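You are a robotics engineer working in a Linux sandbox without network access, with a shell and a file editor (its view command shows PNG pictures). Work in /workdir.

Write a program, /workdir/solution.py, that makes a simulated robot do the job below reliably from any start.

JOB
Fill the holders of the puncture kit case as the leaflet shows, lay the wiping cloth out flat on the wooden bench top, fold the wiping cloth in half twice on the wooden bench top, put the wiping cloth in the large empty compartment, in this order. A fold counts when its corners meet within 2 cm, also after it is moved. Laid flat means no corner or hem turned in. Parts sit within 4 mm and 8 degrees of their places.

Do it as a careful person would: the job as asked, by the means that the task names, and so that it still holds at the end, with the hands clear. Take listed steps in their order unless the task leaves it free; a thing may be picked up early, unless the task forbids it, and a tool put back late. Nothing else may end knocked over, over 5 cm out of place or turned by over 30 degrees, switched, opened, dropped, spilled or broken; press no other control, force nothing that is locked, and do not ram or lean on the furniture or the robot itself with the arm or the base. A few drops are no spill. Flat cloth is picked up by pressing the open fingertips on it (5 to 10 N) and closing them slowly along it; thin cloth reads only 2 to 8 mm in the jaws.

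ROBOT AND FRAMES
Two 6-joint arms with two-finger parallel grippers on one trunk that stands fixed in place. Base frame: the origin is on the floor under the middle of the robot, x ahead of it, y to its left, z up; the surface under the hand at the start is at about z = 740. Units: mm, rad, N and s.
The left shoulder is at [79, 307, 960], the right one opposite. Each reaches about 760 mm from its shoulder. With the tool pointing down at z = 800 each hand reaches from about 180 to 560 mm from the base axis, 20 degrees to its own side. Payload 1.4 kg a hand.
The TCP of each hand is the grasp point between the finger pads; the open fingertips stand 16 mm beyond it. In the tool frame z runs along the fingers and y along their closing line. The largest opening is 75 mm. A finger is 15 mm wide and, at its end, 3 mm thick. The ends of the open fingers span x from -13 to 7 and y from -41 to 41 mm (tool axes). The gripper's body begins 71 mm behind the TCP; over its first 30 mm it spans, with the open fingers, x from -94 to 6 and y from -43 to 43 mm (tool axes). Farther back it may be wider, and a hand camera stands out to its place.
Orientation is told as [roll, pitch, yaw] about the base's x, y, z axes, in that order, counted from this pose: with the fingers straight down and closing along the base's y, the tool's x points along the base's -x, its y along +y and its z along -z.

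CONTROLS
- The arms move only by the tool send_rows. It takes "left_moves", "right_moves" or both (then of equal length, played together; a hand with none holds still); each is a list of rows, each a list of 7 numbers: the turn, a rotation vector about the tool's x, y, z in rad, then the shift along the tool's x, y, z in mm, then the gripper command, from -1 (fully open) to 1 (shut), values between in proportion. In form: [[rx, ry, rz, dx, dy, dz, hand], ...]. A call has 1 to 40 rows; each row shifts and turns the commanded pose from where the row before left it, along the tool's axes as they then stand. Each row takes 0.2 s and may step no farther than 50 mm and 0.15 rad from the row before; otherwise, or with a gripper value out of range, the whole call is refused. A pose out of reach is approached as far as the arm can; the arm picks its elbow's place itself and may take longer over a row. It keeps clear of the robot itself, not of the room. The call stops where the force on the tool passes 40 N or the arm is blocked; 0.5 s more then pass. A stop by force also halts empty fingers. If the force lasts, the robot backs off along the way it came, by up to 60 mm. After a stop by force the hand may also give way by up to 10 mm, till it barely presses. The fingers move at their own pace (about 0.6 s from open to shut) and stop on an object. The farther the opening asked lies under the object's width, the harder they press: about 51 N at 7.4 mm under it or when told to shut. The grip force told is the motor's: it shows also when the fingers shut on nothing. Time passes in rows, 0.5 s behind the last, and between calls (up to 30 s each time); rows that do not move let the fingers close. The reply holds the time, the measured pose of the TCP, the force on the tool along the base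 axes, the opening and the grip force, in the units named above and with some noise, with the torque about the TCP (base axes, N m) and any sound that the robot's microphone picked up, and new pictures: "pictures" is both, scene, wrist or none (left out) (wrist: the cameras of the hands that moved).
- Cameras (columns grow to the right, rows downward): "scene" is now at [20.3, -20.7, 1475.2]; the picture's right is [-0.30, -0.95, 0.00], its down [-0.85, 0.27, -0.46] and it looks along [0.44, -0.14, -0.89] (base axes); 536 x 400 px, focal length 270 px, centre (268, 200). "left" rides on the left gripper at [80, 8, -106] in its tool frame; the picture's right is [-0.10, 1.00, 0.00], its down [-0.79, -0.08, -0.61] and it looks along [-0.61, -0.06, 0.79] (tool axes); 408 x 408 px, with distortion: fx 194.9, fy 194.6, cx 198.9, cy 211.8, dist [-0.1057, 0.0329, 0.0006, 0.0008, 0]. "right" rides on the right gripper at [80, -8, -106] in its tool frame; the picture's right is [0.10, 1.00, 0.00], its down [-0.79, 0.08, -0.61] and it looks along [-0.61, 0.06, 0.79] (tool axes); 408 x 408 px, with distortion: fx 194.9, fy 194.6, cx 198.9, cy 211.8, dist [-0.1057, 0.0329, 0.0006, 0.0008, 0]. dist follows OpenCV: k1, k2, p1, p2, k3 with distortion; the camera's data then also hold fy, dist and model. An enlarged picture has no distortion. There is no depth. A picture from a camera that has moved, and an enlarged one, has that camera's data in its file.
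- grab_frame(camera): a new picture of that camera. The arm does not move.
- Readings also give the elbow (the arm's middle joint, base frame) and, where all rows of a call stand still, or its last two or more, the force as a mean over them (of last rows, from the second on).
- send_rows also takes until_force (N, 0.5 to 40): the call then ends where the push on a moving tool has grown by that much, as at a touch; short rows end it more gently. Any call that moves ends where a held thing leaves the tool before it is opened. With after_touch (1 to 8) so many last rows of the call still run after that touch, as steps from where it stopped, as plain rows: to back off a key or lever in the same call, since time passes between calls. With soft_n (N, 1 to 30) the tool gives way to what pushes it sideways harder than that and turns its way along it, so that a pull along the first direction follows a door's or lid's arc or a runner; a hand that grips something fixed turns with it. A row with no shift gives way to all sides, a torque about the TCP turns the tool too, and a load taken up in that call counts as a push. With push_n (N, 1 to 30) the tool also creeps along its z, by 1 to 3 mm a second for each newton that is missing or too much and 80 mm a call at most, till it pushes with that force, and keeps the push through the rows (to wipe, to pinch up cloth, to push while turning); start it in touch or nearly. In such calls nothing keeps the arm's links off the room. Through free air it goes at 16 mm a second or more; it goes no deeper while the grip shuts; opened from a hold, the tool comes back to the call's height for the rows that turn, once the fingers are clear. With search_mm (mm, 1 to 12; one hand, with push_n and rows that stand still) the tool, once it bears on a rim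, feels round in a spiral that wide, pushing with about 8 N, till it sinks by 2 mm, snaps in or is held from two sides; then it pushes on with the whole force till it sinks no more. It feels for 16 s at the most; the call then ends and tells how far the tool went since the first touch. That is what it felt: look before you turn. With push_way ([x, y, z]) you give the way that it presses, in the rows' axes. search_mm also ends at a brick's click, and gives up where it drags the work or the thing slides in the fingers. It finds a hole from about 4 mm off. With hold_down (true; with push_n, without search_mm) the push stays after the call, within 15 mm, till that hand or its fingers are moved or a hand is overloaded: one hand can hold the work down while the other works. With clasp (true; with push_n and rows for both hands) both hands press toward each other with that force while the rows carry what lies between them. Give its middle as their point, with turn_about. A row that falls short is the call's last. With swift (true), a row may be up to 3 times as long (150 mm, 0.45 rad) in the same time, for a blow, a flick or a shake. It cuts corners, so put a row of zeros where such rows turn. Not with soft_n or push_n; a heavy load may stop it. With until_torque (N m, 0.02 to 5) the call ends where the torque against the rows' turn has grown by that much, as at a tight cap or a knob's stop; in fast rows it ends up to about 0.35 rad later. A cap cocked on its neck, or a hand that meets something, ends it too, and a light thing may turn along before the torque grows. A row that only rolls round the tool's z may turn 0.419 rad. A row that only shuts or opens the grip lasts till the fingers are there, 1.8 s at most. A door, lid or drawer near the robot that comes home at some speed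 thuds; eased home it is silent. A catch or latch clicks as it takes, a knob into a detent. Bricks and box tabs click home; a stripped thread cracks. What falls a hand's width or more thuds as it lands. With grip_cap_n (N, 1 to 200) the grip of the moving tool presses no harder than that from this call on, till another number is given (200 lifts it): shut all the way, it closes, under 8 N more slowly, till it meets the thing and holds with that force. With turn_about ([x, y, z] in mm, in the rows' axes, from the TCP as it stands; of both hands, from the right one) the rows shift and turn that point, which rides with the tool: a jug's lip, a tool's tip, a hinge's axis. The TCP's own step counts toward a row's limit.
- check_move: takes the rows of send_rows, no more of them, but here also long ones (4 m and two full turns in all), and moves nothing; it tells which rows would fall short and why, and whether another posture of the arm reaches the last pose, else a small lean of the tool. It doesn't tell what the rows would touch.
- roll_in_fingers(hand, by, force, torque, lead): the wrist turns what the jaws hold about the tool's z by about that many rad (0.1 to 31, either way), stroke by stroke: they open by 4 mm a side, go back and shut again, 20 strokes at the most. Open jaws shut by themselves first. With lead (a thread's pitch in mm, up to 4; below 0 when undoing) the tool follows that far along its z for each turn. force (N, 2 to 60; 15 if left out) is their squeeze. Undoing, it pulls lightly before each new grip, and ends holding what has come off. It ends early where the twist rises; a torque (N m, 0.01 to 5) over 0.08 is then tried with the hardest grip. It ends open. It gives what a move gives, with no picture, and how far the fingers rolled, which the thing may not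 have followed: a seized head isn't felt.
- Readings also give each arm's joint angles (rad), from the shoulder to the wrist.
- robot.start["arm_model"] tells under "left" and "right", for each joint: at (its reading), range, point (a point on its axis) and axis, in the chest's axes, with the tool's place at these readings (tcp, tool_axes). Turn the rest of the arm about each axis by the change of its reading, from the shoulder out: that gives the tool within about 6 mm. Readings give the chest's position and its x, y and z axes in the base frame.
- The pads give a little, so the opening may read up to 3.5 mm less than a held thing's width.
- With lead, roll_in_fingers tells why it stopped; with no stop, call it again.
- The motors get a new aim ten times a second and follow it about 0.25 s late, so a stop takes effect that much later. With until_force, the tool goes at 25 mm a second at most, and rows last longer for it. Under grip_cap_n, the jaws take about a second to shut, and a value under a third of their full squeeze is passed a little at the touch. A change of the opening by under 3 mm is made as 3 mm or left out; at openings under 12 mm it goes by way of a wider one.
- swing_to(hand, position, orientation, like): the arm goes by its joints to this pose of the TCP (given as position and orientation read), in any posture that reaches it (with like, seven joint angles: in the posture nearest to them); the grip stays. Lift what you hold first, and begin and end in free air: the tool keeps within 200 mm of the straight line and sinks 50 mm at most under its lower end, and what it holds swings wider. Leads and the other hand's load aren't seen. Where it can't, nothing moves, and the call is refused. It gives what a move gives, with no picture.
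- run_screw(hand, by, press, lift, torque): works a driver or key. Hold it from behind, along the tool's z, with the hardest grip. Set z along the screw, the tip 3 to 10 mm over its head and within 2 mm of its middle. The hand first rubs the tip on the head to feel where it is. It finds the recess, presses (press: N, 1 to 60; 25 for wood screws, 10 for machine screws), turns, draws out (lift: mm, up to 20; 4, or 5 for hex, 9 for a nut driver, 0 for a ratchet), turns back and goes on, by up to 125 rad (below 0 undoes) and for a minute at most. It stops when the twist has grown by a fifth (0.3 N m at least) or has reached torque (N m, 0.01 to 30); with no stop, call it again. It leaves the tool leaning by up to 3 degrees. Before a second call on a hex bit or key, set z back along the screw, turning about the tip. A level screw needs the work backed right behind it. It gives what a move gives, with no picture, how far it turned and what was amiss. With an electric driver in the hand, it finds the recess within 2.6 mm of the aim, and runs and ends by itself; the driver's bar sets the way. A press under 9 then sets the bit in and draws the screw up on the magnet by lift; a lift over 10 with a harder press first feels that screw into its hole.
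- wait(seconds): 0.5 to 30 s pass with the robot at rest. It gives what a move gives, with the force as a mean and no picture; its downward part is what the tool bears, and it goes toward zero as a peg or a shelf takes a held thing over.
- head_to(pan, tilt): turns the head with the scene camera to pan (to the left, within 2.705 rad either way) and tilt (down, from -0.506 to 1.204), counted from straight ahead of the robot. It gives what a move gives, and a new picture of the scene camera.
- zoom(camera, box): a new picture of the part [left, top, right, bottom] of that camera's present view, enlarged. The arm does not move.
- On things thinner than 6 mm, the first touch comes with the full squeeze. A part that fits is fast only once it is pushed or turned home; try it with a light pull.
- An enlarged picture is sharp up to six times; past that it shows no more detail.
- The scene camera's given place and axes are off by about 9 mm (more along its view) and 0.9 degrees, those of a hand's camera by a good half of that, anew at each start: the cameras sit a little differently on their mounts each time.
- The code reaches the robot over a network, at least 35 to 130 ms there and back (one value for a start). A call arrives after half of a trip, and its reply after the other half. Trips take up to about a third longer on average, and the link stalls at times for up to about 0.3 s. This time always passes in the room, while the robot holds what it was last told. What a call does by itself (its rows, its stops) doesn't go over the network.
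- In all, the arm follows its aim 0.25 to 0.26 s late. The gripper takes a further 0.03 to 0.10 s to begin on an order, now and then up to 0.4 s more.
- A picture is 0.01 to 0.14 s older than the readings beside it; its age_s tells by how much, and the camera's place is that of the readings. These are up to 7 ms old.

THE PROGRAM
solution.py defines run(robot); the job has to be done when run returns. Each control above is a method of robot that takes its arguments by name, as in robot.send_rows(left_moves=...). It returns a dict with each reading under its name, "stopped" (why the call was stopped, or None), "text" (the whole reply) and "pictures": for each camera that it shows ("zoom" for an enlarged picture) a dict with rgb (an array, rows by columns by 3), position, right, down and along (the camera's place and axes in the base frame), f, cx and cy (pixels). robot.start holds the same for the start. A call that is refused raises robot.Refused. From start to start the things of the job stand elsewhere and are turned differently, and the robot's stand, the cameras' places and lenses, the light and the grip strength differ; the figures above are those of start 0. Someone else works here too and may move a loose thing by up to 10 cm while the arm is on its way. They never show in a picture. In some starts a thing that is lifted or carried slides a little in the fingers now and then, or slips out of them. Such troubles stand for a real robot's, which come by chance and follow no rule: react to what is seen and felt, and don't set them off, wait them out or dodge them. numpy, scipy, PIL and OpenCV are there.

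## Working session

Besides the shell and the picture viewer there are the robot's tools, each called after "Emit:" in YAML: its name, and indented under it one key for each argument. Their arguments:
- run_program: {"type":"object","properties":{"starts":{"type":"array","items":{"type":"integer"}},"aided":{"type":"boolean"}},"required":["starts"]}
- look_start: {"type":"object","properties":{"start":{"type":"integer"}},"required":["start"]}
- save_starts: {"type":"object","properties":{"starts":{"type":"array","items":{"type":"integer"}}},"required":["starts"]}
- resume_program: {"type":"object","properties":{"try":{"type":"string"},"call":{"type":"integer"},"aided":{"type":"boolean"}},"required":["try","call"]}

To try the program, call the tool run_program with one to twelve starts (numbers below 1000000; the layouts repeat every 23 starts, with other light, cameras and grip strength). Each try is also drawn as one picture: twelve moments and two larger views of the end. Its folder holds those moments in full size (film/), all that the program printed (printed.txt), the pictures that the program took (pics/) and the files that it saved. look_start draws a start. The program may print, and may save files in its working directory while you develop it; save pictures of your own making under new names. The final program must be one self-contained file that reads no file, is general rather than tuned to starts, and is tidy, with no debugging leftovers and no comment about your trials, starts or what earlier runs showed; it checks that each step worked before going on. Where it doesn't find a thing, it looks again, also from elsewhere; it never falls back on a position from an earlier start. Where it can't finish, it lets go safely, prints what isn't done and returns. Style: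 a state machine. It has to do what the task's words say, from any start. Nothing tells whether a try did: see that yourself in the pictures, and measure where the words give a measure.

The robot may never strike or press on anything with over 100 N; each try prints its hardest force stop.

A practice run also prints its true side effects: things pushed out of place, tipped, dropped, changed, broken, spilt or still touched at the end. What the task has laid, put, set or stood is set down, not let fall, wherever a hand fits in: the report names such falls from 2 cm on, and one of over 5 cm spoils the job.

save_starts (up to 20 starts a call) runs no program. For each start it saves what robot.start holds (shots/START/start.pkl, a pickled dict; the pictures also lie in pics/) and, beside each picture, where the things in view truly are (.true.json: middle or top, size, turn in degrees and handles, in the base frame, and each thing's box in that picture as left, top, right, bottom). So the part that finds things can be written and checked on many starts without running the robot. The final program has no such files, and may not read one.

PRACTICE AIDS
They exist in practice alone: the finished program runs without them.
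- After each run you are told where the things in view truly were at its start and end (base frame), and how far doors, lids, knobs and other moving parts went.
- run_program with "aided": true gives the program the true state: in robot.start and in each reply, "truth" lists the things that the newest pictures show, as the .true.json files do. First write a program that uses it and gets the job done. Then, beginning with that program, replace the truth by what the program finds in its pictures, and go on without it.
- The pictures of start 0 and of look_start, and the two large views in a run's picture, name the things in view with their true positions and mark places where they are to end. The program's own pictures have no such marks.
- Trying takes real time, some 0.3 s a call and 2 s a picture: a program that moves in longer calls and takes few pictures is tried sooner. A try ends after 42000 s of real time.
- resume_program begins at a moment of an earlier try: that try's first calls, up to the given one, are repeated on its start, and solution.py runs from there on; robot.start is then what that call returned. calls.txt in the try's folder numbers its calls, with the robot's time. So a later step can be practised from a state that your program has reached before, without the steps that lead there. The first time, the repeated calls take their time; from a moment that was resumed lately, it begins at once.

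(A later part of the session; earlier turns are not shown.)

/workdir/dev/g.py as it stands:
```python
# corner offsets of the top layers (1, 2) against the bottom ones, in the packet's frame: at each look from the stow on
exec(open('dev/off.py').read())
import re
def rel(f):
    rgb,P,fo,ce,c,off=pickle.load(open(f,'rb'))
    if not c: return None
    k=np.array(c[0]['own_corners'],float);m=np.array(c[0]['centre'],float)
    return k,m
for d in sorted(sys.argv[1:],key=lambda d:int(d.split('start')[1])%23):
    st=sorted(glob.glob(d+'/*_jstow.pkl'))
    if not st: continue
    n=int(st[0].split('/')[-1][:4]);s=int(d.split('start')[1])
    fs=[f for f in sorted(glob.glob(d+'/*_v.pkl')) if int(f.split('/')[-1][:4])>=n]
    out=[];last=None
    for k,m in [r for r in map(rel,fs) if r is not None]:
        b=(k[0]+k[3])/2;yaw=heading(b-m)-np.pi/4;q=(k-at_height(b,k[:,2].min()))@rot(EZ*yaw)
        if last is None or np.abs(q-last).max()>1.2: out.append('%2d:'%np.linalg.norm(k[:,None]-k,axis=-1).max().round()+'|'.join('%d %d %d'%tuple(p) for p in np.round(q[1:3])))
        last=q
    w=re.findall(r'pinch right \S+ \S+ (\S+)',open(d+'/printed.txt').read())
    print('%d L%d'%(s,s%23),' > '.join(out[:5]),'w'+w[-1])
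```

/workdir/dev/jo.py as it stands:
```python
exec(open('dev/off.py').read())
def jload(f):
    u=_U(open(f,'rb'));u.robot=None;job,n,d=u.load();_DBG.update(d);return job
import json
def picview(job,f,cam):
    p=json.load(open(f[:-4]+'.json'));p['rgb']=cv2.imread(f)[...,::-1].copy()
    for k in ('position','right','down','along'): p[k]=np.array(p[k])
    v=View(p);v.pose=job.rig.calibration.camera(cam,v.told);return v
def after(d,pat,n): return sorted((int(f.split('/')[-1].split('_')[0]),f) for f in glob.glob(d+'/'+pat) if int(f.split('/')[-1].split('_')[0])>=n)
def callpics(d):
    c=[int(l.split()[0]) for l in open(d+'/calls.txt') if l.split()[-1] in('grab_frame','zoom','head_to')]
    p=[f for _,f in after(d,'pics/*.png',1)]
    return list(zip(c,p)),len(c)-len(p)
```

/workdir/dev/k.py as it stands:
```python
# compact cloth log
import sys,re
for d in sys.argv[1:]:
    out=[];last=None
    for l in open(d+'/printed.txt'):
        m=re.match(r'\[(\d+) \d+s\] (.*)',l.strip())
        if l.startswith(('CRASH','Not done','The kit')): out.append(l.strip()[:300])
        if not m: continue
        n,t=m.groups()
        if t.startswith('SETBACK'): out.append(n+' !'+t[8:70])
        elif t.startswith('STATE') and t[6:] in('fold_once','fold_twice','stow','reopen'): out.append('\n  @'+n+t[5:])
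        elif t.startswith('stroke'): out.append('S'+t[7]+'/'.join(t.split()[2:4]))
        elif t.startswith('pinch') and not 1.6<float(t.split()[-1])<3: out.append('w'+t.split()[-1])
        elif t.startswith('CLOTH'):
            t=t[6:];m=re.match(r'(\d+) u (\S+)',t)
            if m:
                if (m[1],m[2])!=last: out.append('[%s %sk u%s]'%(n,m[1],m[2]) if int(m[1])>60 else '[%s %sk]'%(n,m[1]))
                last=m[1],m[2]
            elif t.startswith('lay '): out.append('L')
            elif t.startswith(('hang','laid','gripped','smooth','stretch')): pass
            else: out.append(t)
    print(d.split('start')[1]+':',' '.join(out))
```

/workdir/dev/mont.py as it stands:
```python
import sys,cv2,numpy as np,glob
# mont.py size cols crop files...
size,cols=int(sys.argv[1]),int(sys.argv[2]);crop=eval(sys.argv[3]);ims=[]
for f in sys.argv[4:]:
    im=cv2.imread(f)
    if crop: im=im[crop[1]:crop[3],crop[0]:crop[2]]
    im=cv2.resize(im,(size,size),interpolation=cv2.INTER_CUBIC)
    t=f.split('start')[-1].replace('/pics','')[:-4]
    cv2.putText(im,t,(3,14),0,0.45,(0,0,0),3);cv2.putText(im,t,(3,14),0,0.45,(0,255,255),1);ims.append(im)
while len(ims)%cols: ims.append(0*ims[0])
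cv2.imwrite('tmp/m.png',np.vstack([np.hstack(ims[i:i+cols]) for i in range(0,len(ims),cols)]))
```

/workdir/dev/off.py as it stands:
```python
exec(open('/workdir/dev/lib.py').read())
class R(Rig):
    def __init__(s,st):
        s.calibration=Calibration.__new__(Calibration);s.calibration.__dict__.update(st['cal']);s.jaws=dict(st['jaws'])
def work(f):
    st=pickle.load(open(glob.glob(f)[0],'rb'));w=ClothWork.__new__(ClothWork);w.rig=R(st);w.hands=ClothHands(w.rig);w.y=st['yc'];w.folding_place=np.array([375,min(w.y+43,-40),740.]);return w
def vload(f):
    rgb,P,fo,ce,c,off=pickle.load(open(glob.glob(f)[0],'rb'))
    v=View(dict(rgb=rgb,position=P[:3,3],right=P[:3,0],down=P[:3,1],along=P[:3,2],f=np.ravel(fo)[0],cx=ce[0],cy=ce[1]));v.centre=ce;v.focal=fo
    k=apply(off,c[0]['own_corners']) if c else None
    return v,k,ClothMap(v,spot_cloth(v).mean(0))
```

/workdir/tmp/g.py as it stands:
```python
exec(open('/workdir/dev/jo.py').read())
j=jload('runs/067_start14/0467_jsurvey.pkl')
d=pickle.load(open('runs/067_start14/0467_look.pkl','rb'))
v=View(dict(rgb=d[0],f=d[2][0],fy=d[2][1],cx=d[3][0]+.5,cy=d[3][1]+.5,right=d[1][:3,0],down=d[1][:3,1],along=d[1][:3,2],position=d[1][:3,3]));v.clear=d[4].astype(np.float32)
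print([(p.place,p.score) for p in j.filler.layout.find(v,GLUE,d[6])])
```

```bash
cd /workdir && python3 dev/g.py runs/10[89]*; python3 dev/g.py runs/11[01]*; python3 dev/k.py runs/10[89]* runs/11[01]* | grep -o " in [-0-9 ]*"; python3 dev/mont.py 300 4 None $(for d in runs/10[89]* runs/11[01]*; do ls $d/*top*.jpg | tail -1; done)
```

```text
115 L0 12:1 -3 7|7 -3 9 >  9:0 -1 7|5 -3 8 w6.2
134 L19 17:-7 -3 12|7 3 15 > 16:-10 -9 10|3 -8 12 w7.5
115 L0 12:1 -3 7|7 -3 9 > 12:1 -1 8|5 0 11 w5.2
134 L19 17:-7 -3 12|7 3 15 > 18:-5 -4 12|5 -2 17 w4.2
 in 94 -10 0 0 
 in 93 -13 11 2 
 in 93 -9 -4 0 
 in 93 -11 -1 0 
```

View /workdir/tmp/m.png

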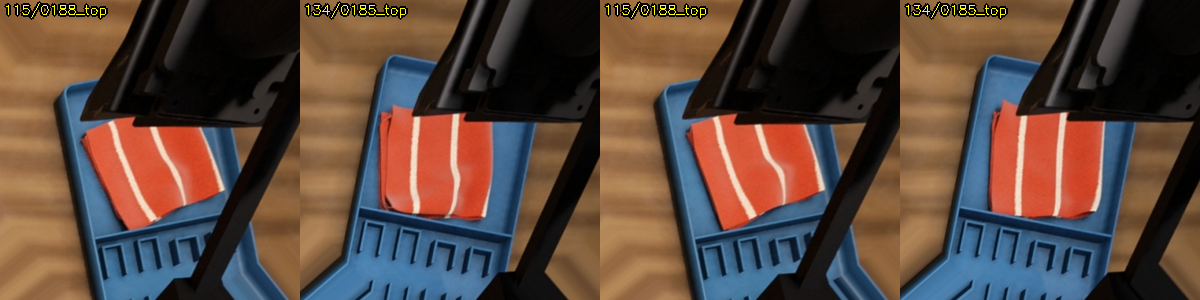

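```bash
cd /workdir && ls src dev && wc -l src/*.py && cat src/85*.py src/87*.py
```

```text
dev:
armfit.py
armfit2.py
armfit3.py
arms.py
ba.py
base0.py
build.sh
c.sh
casefit.py
corners.py
debug.py
deck.py
e1.py
e10.py
e11.py
e2.py
e3.py
e4.py
e5.py
e6.py
e7.py
e8.py
e9.py
embed.py
f.py
f.sh
f2.py
fake.py
fing.py
fits.py
g.py
j.sh
jo.py
k.py
k0.py
l.sh
lib.py
lint.py
m.sh
mont.py
montage.py
off.py
p.sh
p1.py
p1f.py
p2.py
p3.py
p4.py
p5.py
p6.py
p7.py
pic.py
pr.py
release.py
seg.py
shape.py
st.py
sub.py
sub2.py
sw.py
t.py
tops.py
u.py
u.txt
um.py
wrap.py
x.py
y.py

src:
00_head.py
10_arm.py
20_view.py
30_case.py
35_board.py
40_parts.py
50_cloth.py
55_layout.py
60_calib.py
70_rig.py
80_job.py
82_planner.py
83_filler.py
85_clothhands.py
87_clothwork.py
90_machine.py
   105 src/00_head.py
   140 src/10_arm.py
   214 src/20_view.py
   142 src/30_case.py
    42 src/35_board.py
   237 src/40_parts.py
   200 src/50_cloth.py
    82 src/55_layout.py
   132 src/60_calib.py
   260 src/70_rig.py
   126 src/80_job.py
   127 src/82_planner.py
   391 src/83_filler.py
   223 src/85_clothhands.py
   296 src/87_clothwork.py
   152 src/90_machine.py
  2869 total


Grip = namedtuple("Grip", "cost tool yaw tilt")


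class ClothHands:
    """Pinches the cloth with one hand or both, carries it and lays it down."""
    PRESS = 8.5

    def __init__(self, rig):
        self.rig, self.grips, self.room = rig, {}, 12

    def holds(self, hand):
        return hand in self.grips and 1.0 < self.rig.width(hand) < 16

    # Postures

    def _reaches(self, hand, T):
        return reach_margin(hand, T) > -0.1 and self.rig.margin(hand, T, 15) > 0.08

    def _choices(self, options):
        """Choices of a grip for each hand with which the arms stay apart, the best first."""
        for grips in sorted(product(*options.values()), key=lambda grips: sum(grip.cost for grip in grips)):
            choice = dict(zip(options, grips))
            tools = [choice[hand].tool for hand in HANDS if hand in choice]
            readings = map(self.rig.calibration.reading_for, HANDS, tools)
            if len(tools) == 1 or arms_gap(*tools) > self.room and arms_gap(*readings) > self.room + 2:
                yield choice

    def _upright(self, hand, place, yaw):
        """Postures with both fingertips on the bench, the least tilted first."""
        for tilt in sorted(np.arange(-0.48, 0.81, 0.08), key=abs):
            T = tips_pose(place, yaw, tilt)
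            if self._reaches(hand, T) and self._reaches(hand, shifted(T, EZ * 30)):
                yield Grip(3 * tilt ** 2 + 0.1 * abs(wrap(yaw - bearing(hand, place))), T, yaw, tilt)

    def _pinching(self, hand, place, across, freedom, skew):
        for off, flip in product(np.unique(np.linspace(-freedom, freedom, 7)), (-1, 1)):
            yaw = wrap(heading(across) + off + flip * np.pi / 2)
            for grip in self._upright(hand, place, yaw + skew):
                yield grip._replace(cost=grip.cost + abs(off), yaw=yaw)

    def _holding(self, hand, grip, place, turn, lean):
        """Postures with the fingertips at a place; they cost the more, the farther they are from the lean asked for."""
        yaw = grip.yaw + turn
        best_tilt, best_sway = grip.tilt + lean @ level(yaw), lean @ level(yaw + np.pi / 2)
        tilts = best_tilt + np.arange(-0.3, 0.9, 0.1)
        for tilt in tilts[(tilts > -0.52) & (tilts < min(0.8 + (place[2] - BENCH_Z) / 200, 1.2))]:
            for sway in sorted(np.arange(-1.0, 1.05, 0.1), key=lambda sway: abs(sway - best_sway)):
                T = tips_pose(place, yaw, tilt, sway)
                if self._reaches(hand, T) and over_bench(T) > 6:
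                    yield Grip(2 * (tilt - best_tilt) ** 2 + (sway - best_sway) ** 2, T, yaw, tilt)
                    break

    def _station(self, grips, places, turn=0.0, lean=0 * EZ):
        return next(self._choices({hand: list(self._holding(hand, grips[hand], place, turn, lean))
                                   for hand, place in places.items()}), None)

    def plan(self, places, across, freedom=0.0, stations=(), skews=(0.0, 0.0)):
        """The best grips at places that close about along a direction and can be taken through stations, or None.

        Where the cloth lies askew, so does the grip, and it is turned straight on the way to the first station.
        """
        options = {hand: list(self._pinching(hand, places[hand], across, freedom, skew))
                   for hand, skew in zip(places, skews)}
        for self.room in (40, 12):
            tried = Counter()
            for grips in self._choices(options):
                facing = tuple(level(grip.yaw) @ np.cross(EZ, across) > 0 for grip in grips.values())
                tried[facing] += 1
                if tried[facing] in (1, 4, 12) and all(self._station(grips, *station) for station in stations):
                    return grips
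        return None

    def _track(self, paths, off):
        """Postures for as much of their paths as the fingertips can follow on the bench; two hands lean apart."""
        track = []
        for places in zip(*paths.values()):
            options = {}
            for hand, place in zip(paths, places):
                grip = Grip(0, None, bearing(hand, paths[hand][0]) + off * SIDE[hand], 0)
                options[hand] = (islice(self._upright(hand, place, grip.yaw), 1) if len(paths) == 1
                                 else self._holding(hand, grip, place, 0, -EY * SIDE[hand] * 0.45))
            track.append(next(self._choices(options), None))
            if track[-1] is None:
                return track[:-1]
        return track

    # Moves

    def hover(self, cloth, grips, opening, sight):
        """Bring the open fingers over their grips; gives these as the hands' own cameras place them."""
        rig = self.rig
        if grips is None:
            raise Setback("the cloth is out of reach")
        rig.jaws.update(dict.fromkeys(grips, opening))
        rise = max(28, *(BENCH_Z + 140 - apply(grip.tool, CAMERA)[2] for grip in grips.values()))
        self._approach({hand: shifted(grip.tool, EZ * rise) for hand, grip in grips.items()})
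        sighted = {}
        for hand, grip in grips.items():
            shift = cloth.shift_in(rig.look(hand), at_height(apply(grip.tool, TIPS), cloth.grid[0, 0, 2]), sight)
            if shift is None:
                raise Setback("the cloth is not where it was seen")
            sighted[hand] = grip._replace(tool=shifted(grip.tool, shift))
        return sighted

    def _press(self, tools, force):
        """Set the fingertips straight down at poses and press; gives the poses that the hands then aim at."""
        rig = self.rig
        rig.go({hand: [shifted(T, EZ * 9)] for hand, T in tools.items()}, 70)
        for hand, T in tools.items():
            rig.ease(hand, shifted(T, EZ * 7), 1.5)
        aims = {hand: pressing(hand, T, force) for hand, T in tools.items()}
        paths = {hand: [shifted(rig.aimed(hand), -EZ * 11)] * 2 + [T] for hand, T in aims.items()}
        rig.go(paths, 50, rest=1, loaded=True)
        for hand in tools: trace_hand(rig, hand, tools[hand])
        return aims

    def stroke(self, cloth, *paths, sight=150):
        """Draw the cloth along one path or two under the fingertips, which leaves no crease; False if out of reach."""
        self.room = 20
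        tracks = [self._track(dict(zip(hands, paths)), off)
                  for hands in combinations(HANDS, len(paths)) for off in np.arange(-0.75, 0.8, 0.25)]
        track = max(tracks, key=lambda t: len(t) - max((g.cost for step in t for g in step.values()), default=0) / 3)
        if len(track) < 2:
            return False
        grips = self.hover(cloth, track[0], 20 if len(paths) == 1 else 3, sight)
        hands = self._press({hand: grip.tool for hand, grip in grips.items()}, 4.5)
        trace("stroke", "both" if len(hands) > 1 else list(hands)[0], len(track), len(paths[0]))
        pressed = {hand: [pressing(hand, step[hand].tool, 4.5) for step in track[1:]] for hand in hands}
        self.rig.move(pressed, 70, rest=1, loaded=True)
        for hand in hands: trace_hand(self.rig, hand)
        self.rig.move({hand: [shifted(self.rig.at(hand), EZ * rise) for rise in (3, 25)] for hand in hands}, 70)
        return True

    def pinch(self, cloth, grips, sight=70, press=PRESS, toward=0 * EZ):
        """Press the fingers on the cloth, shut them and lift them a little.

        Where layers must not shift, the fingers shut toward the one that pins them down. Fingers that stay
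        empty try again, harder and farther that way; gives by how much they were moved.
        """
        rig, way = self.rig, toward * 18
        for force, deeper in ((press, 0), (1.6 * press, 8)):
            tools = {hand: shifted(grip.tool, toward * deeper)
                     for hand, grip in self.hover(cloth, grips, 40.0, sight).items()}
            aims = self._press(tools, force)
            rig.work_jaws(0.0, {hand: shifted(T, way) for hand, T in aims.items()}, grip_cap_n=200)
            rig.move({hand: [shifted(T, way + EZ * 8)] for hand, T in tools.items()}, 70)
            self.grips.update(grips)
            for hand in tools: trace("pinch", hand, grips[hand].yaw, grips[hand].tilt, rig.width(hand))
            grips = {hand: grip for hand, grip in grips.items() if not self.holds(hand)}
            if not grips:
                return toward * deeper
        raise Setback("the fingers did not get hold of the cloth")

    def take_edge(self, cloth, hand, place, inward, stations):
        """Take a folded edge with all its layers: one finger pins them at a place, and the other, a little lower,
        closes in from outside."""
        grips = self.plan({hand: place - inward * 18}, inward, 0.0, stations)
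        for grip in list((grips or {}).values()):
            sway = 0.05 * inward @ level(grip.yaw + np.pi / 2)
            grips[hand] = grip._replace(tool=tips_pose(place - inward * 18, grip.yaw, grip.tilt, sway))
        return self.pinch(cloth, grips, 150, 4.0, inward)

    def _approach(self, targets):
        """Bring hands to poses; two come in from the sides."""
        middle = np.mean([T[:3, 3] for T in targets.values()], 0)
        for hand, T in targets.items():
            out = (T[:3, 3] - middle) * [1, 1, 0]
            self.rig.travel(hand, self._aside(hand, T, unit(out) * max(130 - np.linalg.norm(out), 0)), BENCH_Z + 90)
        self.rig.move({hand: [T] for hand, T in targets.items()}, rest=1)

    def _aside(self, hand, T, way):
        return self.rig.raised(hand, shifted(T, way), T[2, 3] + 25)

    def carry(self, stations, speed=100.0):
        """Take the held places through stations: a point for each hand, how far the hands have turned, and which
        way and how far the fingers lean."""
        choices = [self._station(self.grips, *station) for station in stations]
        if None in choices:
            raise Setback("the cloth cannot be taken there")
        while choices:
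            paths = {hand: [choice[hand].tool for choice in choices] for hand in self.grips}
            stopped = self.rig.move(paths, speed, loaded=len(paths) > 1)
            if not all(self.holds(hand) for hand in paths):
                raise Setback("the cloth slipped from the fingers")
            choices = choices[self.rig.passed(paths):] if stopped else []

    def set_down(self, toward):
        """Lower whatever is still held, drawing it out toward a place, and let go."""
        empty = [hand for hand in self.grips if not self.holds(hand)]
        for hand in empty:
            del self.grips[hand]
            self.rig.set_jaws(hand, 44.0)
            self.rig.park(hand)
        tips = {hand: apply(self.rig.at(hand), TIPS) for hand in self.grips}
        if tips:
            way = toward - np.mean(list(tips.values()), 0)
            for share in np.array([1, 0.5, 0]) * min(-way[2] / 120, 1):
                station = {hand: at_height(tip + way * share, BENCH_Z + 10) for hand, tip in tips.items()}, 0.0
                if self._station(self.grips, *station):
                    self.carry([station])
                    break
            self.let_go(0 * way)

    def let_go(self, onward, opening=44.0, smooth=False, hands=HANDS):
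        """Open the fingers and rise. To smooth the pinched place out, upright fingers press on it as they open."""
        rig = self.rig
        tools = {hand: rig.at(hand) for hand in hands if self.grips.pop(hand, None)}
        starts, ends, aims = dict(tools), {}, {}
        for hand, T in tools.items():
            if smooth and abs(T[2, 1]) < 0.15:
                T = shifted(T, EZ * (BENCH_Z + 2 + 5.5 * abs(T[2, 0]) - apply(T, TIPS)[2]))
                ends[hand] = shifted(T, onward * opening / 2)
                starts[hand], aims[hand] = (pressing(hand, held, 6.0) for held in (T, ends[hand]))
            else:
                aims[hand] = ends[hand] = shifted(T, onward * 8 + EZ * abs(T[2, 1]) * opening / 2)
        rig.move({hand: [T] for hand, T in starts.items()}, 50, loaded=True)
        rig.work_jaws(opening, aims)
        for hand in tools: trace_hand(rig, hand)
        middle = np.mean([T[:3, 3] for T in ends.values()], 0)
        rig.move({hand: [T, shifted(T, EZ * 22), self._aside(hand, shifted(T, EZ * 22), unit(T[:3, 3] - middle) * 60)]
                  for hand, T in ends.items()}, 80)


# The second fold's half circle: the turn, the rise, the slack in mm, and how far the fingers lean over the cloth.
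SWING = ((0, 0.2, 0, 0), (0.3, 0.4, 6, 0), (0.9, 0.5, 10, 0), (1.57, 0.52, 11, 0.1), (2.1, 0.48, 10, 0.3),
         (2.53, 0.4, 7, 0.5), (2.83, 0.3, 4, 0.7), (3.02, 0.18, 2, 0.8), (3.1, 0.1, 0, 0.9), (np.pi, 0.02, 0, 0.9))


class ClothWork:
    """Spreads, folds and stows the cloth, on the free strip of bench beside the parts board."""

    def __init__(self, rig, board):
        self.rig, self.hands, self.board = rig, ClothHands(rig), board
        self.y = min(0.0, apply(board, rectangle(BOARD_HALF))[:, 1].min() - CLOTH_SIDE / 2 - 35)
        self.begin(0)

    def begin(self, sense):
        """Start over. The cloth is best laid out from its near hem, or with a sense of -1 from its far one."""
        self.lays = self.stretches = self.strokes = self.pulls = 0
        self.sense = sense
        self.curl = 0.0  # how much length the corner that comes to lie on top has lost to a curl
        self.turned = 0.0  # how far the hand that holds the first crease has turned since it took it
        self.crease = -EY  # which way the second crease faces

    def point(self, x, aside, height):
        return np.array([x, self.y + aside, BENCH_Z + height])

    def look(self):
        self.rig.park(*(hand for hand in HANDS if not self.hands.holds(hand)))
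        for pan, tilt in HEAD_POSES:
            covered = spot_cloth(self.rig.turn_head(pan, tilt))
            if covered is not None:
                cloth = ClothMap(self.rig.zoom_on(covered[::5], 75), covered.mean(0))
                if cloth.area > 8000:
                    trace_cloth(cloth)
< truncated lines 363-373 >
...step toward a flat cloth; True once it is flat."""
        cloth = self.look()
        if cloth.unevenness < 1.25 + 0.2 * self.strokes + 0.08 * self.lays and self.off_board(cloth.outline) > 0:
            return True
        opened = cloth.area / CLOTH_SIDE ** 2
        hems = sorted((hem for hem in cloth.hems() if hem.flaws < 4.5),
                      key=lambda h: h.flaws + (0.15 + 0.4 * self.sense) * h.outward[0] + 1.5 * h.outward[1] ** 4)[:3]
        trace("hems", [(round(h.flaws, 1), round(h.outward[0], 1)) for h in hems])
        if not (self._drag(cloth) or opened < 0.9 and self._fetch(cloth) or opened > 0.5 and self._stretch(cloth)
                or opened > 0.75 and self._smooth(cloth)
                or (opened > 0.7 or self.lays < 3 * self.pulls + 3)
                and any(self._lay(cloth, hem, opened < 0.7) for hem in hems)):
            self._pull(cloth)
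        return False

    def _fetch(self, cloth):
        """Draw the cloth toward the robot by the middle of its near side."""
        side = cloth.side_facing(-EX)
        start = at_height(cloth.hold_near(side.middle, side.outward, 24, 20), BENCH_Z)
        return start[0] > 340 and self.hands.stroke(cloth, np.linspace(start, self.point(265, -20, 0), 6))

    def _stretch(self, cloth):
        """Draw the left and the right side apart where a pleat between them is deepest; False if there is none."""
        left, right = cloth.side_facing(EY).points[::-1], cloth.side_facing(-EY).points
        options = []
        for *shares, inset in ((0.88, 0.88, 20), (0.55, 0.88, 20), (0.88, 0.55, 20), (0.5, 0.5, 20), (0, 0, 10)):
            a, b = (at_height(cloth.hold_near(side[int(share * len(side))], EX, 0, inset), BENCH_Z)
                    for side, share in zip((left, right), shares))
            lack = np.hypot(CLOTH_SIDE - 2 * inset, CLOTH_SIDE * (shares[0] - shares[1])) - np.linalg.norm(a - b)
            leftward = np.clip(self.y + 110 - a[1], 0, lack)
            options.append((lack, [a, a + unit(a - b) * (leftward + 6)], [b, b + unit(b - a) * (lack - leftward + 6)]))
        trace("CLOTH stretch", [int(p[0]) for p in options])
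        self.stretches += 1
        return self.stretches < 6 and any(self.hands.stroke(cloth, *paths) for lack, *paths
                                          in sorted(options, key=itemgetter(0), reverse=True) if 12 < lack < 150)

    def _smooth(self, cloth):
        """Draw the cloth away from its most uneven side, which then trails flat."""
        def roughness(k):
            before, side, after = (cloth.sides[(k + step) % 4] for step in (-1, 0, 1))
            drawn_in = CLOTH_SIDE - min(before.length, after.length)
            return side.sag + drawn_in + 10 * self.sense * side.outward[0] - 6 * side.turns.sum()

        side = cloth.sides[max(range(4), key=roughness) - 2]
        way = side.outward * min(75, self.off_board(side.points + side.outward * 75) + 70)
        way[0] = max(way[0], min(205 - cloth.outline[:, 0].min(), 0))
        start = side.middle - side.outward * 35
        trace("CLOTH smooth", way)
        self.strokes += 1
        return self.strokes < 4 and self.hands.stroke(cloth, [start, start + way])

    def _drag(self, cloth):
        """Slide the heap sideways past the board by its near right corner, so that the near hem trails straight."""
        inner = cloth.points[(cloth.depth[cloth.mask] > 24) & (outside(self.board, BOARD_HALF, cloth.points) > 30)]
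        beyond = apply(self.board, rectangle(BOARD_HALF))[:, 0].max() + 75
        if not len(inner) or cloth.outline[:, 1].max() < self.y + 175 or cloth.outline[:, 0].min() < beyond - 150:
            return False
        start = at_height(inner[(inner @ level(-0.7 * np.pi)).argmax()], BENCH_Z)
        path = np.linspace(start, self.point(min(start[0], 580), -135, 0), 9)
        path[2:, 0] = np.maximum(path[2:, 0], min(beyond, start[0] + 80))
        return start[1] > path[-1, 1] + 30 and self.hands.stroke(cloth, path, sight=70)

    def _pull(self, cloth):
        """Drag the cloth by one corner, so that a hem trails straight behind it."""
        way = level(np.pi * (0.25 if self.sense < 0 and self.pulls % 2 == 0 else -0.75))
        around = 50 if cloth.area < 0.3 * CLOTH_SIDE ** 2 else 16
        self.sense, self.strokes, self.pulls = 0, 0, self.pulls + 1
        for corner in sorted(cloth.corners, key=lambda k: -cloth.outline[k] @ way - 25 * min(cloth.turns[k], 1.4)):
            tip = cloth.outline[corner]
            outward = unit(tip - cloth.points[np.linalg.norm(cloth.points - tip, axis=1) < 45].mean(0))
            place = cloth.hold_near(tip, outward, 24, around)
            place[2] += (BOARD_TOP - BENCH_Z) * (self.off_board(place) < 12)
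            plans = []
            for hand in HANDS:
                trail = self._trailing(hand, place)
                grips = self.hands.plan({hand: place}, outward, 1.2, trail)
                if grips:
                    plans.append((grips[hand].cost + trail[-1][0][hand][1] / 100, grips, trail))
            if plans:
                _, grips, trail = min(plans, key=itemgetter(0))
                self.hands.pinch(cloth, grips)
                self.hands.carry(trail)
                self.hands.let_go(-EY, smooth=True)
                return
        raise Setback("no corner of the cloth is within reach")

    def _trailing(self, hand, start):
        """Stations that draw the cloth out behind a corner; where there is no run-up, it is first lifted back."""
        goal = self.point(370, -125, 0)
        goal[1] = max(goal[1], ARM_BASE[hand][1] - 540)
        path = [start + (goal - start) * share + EZ * height
                for share, height in ((0.15, 45), (0.5, 45), (1, 20), (1, 8))]
        if np.linalg.norm(goal - start) < 200:
            path[:1] = [goal + [40, 100, 200], goal + [60, 270, 280], goal + [40, 200, 120]]
        return [({hand: point}, 0.0) for point in path]

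    def _lay(self, cloth, hem, doubled):
        """Hang the cloth up by the ends of a hem and draw it out over the bench, if the hands can do that.

        A doubled cloth is pinched far from its edges, where the fingers take the top layer alone.
        """
        inset, depth, around = (50, 55, 45) if doubled else (19 if hem.flaws < 1.4 else 45, 32, 19)
        places, skews, span = {}, [], min(len(hem.points) + 20, CLOTH_SIDE)
        for hand in HANDS:
            corner, skew = hem.end_for(hand)
            outward = rot(EZ * skew) @ hem.outward
            on_hem = corner + rot(EZ * skew) @ unit(hem.middle - corner) * inset
            places[hand] = cloth.hold_near(on_hem, outward, depth, around)
            span -= abs(np.cross(places[hand] - corner, outward)[2]) + 2
            skews.append(skew)
        sense, apart = np.sign(hem.outward[0]), places["left"] - places["right"]
        trace("CLOTH lay", skews, span, np.linalg.norm(apart), hem.flaws)
        stations = self._draping(places, np.cross(unit(apart), EZ) * sense,
                                 CLOTH_SIDE - depth - 10, self.point(400 + (152 - depth) * sense, 0, 0), EX * sense,
                                 np.linalg.norm(apart) - span, 60, ((18, 24), (0, 6)))
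        if self.off_board(list(places.values())) < 30 or np.linalg.norm(places["left"] - places["right"]) < 120:
            return False
        grips = self.hands.plan(places, hem.outward, 0.0, [stations[2], stations[-2]], skews)
        if grips:
            self.lays, self.stretches, self.strokes, self.sense = self.lays + 1, 3, 0, sense
            self.hands.pinch(cloth, grips)
            self._drape(stations)
            self.hands.let_go(EX * sense, smooth=True)
        return bool(grips)

    @staticmethod
    def _draping(places, facing, length, end, onward, slack=2, slide=55, ending=((0, 8),)):
        """Stations that hang so long a cloth up from some places, turn it to face onward, and draw it out to an end."""
        start, turn = np.mean(list(places.values()), 0), wrap(heading(onward) - heading(facing))
        top = end - onward * (length + slide) + EZ * (length + 30)
        rising = [(start + EZ * length * 0.5, 0), (at_height((2 * start + top) / 3, top[2]), turn / 3), (top, turn)]
        slope = [(-length * rest - slide * lag, length * rest + 8)
                 for rest, lag in ((1, 0.85), (0.85, 0.4), (0.5, 0.15), (0.15, 0))]
        sinking = [(end + onward * ahead + EZ * height, turn) for ahead, height in (*slope, *ending)]
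        offsets = {hand: place - start - unit(place - start) * slack / 2 for hand, place in places.items()}
        return [({hand: middle + rot(EZ * turned) @ offset for hand, offset in offsets.items()}, turned)
                for middle, turned in rising + sinking]

    def _drape(self, stations):
        self.hands.carry(stations[:3])
        self.rig.robot.wait(seconds=1.0)
        trace_hang(self.rig)
        self.hands.carry(stations[3:])

    # Folding

    def fold_once(self):
        """Lift the cloth by the line that halves it, so that its halves hang together, and lay it down crease first.

        The right hand keeps hold of its end of the crease, where both layers are joined, for the second fold.
        """
        cloth, length = self.look(), CLOTH_SIDE / 2 - 18
        right, left = cloth.box.reshape(2, 2, 3).mean(1)
        along = unit(left - right)
        facing = np.cross(EZ, along)
        self.curl = np.interp(-cloth.depth_at(cloth.box)[0], (2.5, 6), (0, 8))
        places = {"left": cloth.halfway(left - along * 15, facing) - facing * 1.5,
                  "right": cloth.halfway(right + along * 15, facing)}
        stations = self._draping(places, facing, length, self.point(378, -20, 0), -EX)
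        stations[-4:] = [(*station, EX * lean) for station, lean in zip(stations[-4:], (0.27, 0.63, 0.9, 0.9))]
        ends, self.turned, _ = stations[-1]
        swing = self._swinging(ends["right"], ends["left"])
        self.hands.pinch(cloth, self.hands.plan(places, facing, 0.0, stations[2::5] + swing[3::3]), 180)
        self._drape(stations)
        tc(self.rig, "laid")
        self.hands.let_go(-EX, 20, hands=["left"])

    def fold_twice(self):
        """Swing the right end of the crease round onto its left end."""
        cloth, hand = self.look(), "right"
        left, right = cloth.side_facing(-EX).ends
        along = unit(cloth.box[2] - cloth.box[1])
        inward = np.cross(along, EZ)
        if not self.hands.holds(hand):
            self.turned = 0.0
            swing = self._swinging(right, left)
            self.hands.take_edge(cloth, hand, right + along * 20 + inward * 18, inward, swing[3::3])
        start = at_height(apply(self.rig.at(hand), TIPS), left[2])
        end = left - along * (6 - self.curl) + inward * 13 + EZ * 10
        trace_swing(self, cloth, start)
        self.hands.carry(self._swinging(start, end)[:6], 80)
        self.rig.robot.wait(seconds=0.5)
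        trace_wide(self.rig, hand)
        shift = cloth.shift_in(self.rig.look(hand), left, 55)
        self.hands.carry(self._swinging(start, end + (0 if shift is None else shift))[6:], 60)
        trace_views(self.rig, "down")
        self.hands.let_go(-inward, 20)

    def _swinging(self, start, end):
        """Stations on a half circle that leans over the open side, so that the free corners trail into place."""
        stations = []
        for turn, rise, slack, sway in SWING:
            outward = level(heading(start - end) + turn)
            way = (outward * np.cos(rise) + EZ * np.sin(rise)) * (np.linalg.norm(end - start) / 2 - slack)
            lean = outward * rise + np.cross(outward, EZ) * sway
            stations.append(({"right": (start + end) / 2 + way}, self.turned + turn, lean))
        return stations

    # Stowing

    def stow(self):
        """Draw the folded cloth by its closed corner over the case's wall and into the compartment."""
        cloth, hand, case = self.look(), "right", self.rig.calibration.case()
        crease = cloth.side_facing(self.crease)
        corner, middle = cloth.box[(cloth.box @ (crease.outward - crease.along)).argmax()], cloth.box.mean(0)
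        held = corner + crease.along * V.get("A", 70) - crease.outward * V.get("D", 22)
        facing = unit(held - middle)
        askew = wrap(heading(facing) - heading(crease.outward))
        diagonal = heading(case[:3, 0] * np.sign(case[0, 0])) - np.pi / 2 + askew
        end = apply(case, [COMPARTMENT_X, 0, CASE_FLOOR]) + level(diagonal) * (np.linalg.norm(held - middle) + 8)
        stations = self._towing(hand, held, facing, end, diagonal, askew)
        self.hands.take_edge(cloth, hand, held, rot(EZ * V.get("G", 0.0)) @ -crease.outward, stations)
        in_hand = crease.outward @ self.rig.at(hand)[:3, :3]
        trace_wide(self.rig, hand)
        try:
            self.hands.carry(stations, 80)
        finally:
            self.crease = self.rig.at(hand)[:3, :3] @ in_hand
        self.hands.let_go(0 * EX, 30)

    @staticmethod
    def _towing(hand, start, facing, end, diagonal, askew):
        """Stations on a curve over the wall. The hand turns with the trailing cloth, and at last onto the diagonal."""
        way = level(diagonal - 0.64 * askew) * min(np.linalg.norm(end - start) / 2, 200)
        gate, bend = end - way, end - 1.3 * way
        path = [(1 - t) ** 2 * start + 2 * t * (1 - t) * bend + t ** 2 * gate for t in np.linspace(0, 1, 61)]
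        path += list(np.linspace(gate, end, 61)[1:])
        tail, stations = start - facing * 125, []
        for step, point in enumerate(path):
            tail = point - unit(point - tail) * 125
            yaw = np.interp(step, (85, 120), (heading(point - tail), diagonal + 0.34 * askew))
            height = np.interp(step, (0, 40, 60, 100, 120), (12, 25, 50, 45, 8))
            stations.append(({hand: point + EZ * height}, wrap(yaw - heading(facing))))
        return stations[10::10]

    def settle(self, view, case, leeway):
        """Whether a view shows the cloth within the compartment's walls; if it is only partly there, it is drawn in."""
        frame = case @ pose(np.eye(3), [COMPARTMENT_X, 0, CASE_FLOOR])
        cloth = ClothMap(view, frame[:3, 3], 220, frame[2, 3] + 5)
        points = apply(inverse(frame), cloth.points) * [1, 1, 0]
        inside = np.abs(points).max(1) < 70
        if cloth.area < 8000 or inside.sum() < 1500:
            raise Setback("the cloth is not in the compartment")
        trace_cloth(cloth)
        trace("CLOTH in", "%d" % np.abs(points).max(), "%d %d" % tuple((points.min(0) + points.max(0))[:2] / 2), cloth.folds)
        if np.abs(points).max() < COMPARTMENT_HALF + leeway:
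            return True
        way = -(points.min(0) + points.max(0)) / 2
        options = points[inside & (cloth.depth[cloth.mask] > 12)]
        start = options[np.linalg.norm(options + way / 2, axis=1).argmin()]
        self.hands.stroke(cloth, apply(frame, [start, np.clip(start + way + unit(way) * 4, -65, 65)]), sight=110)
        return False
```

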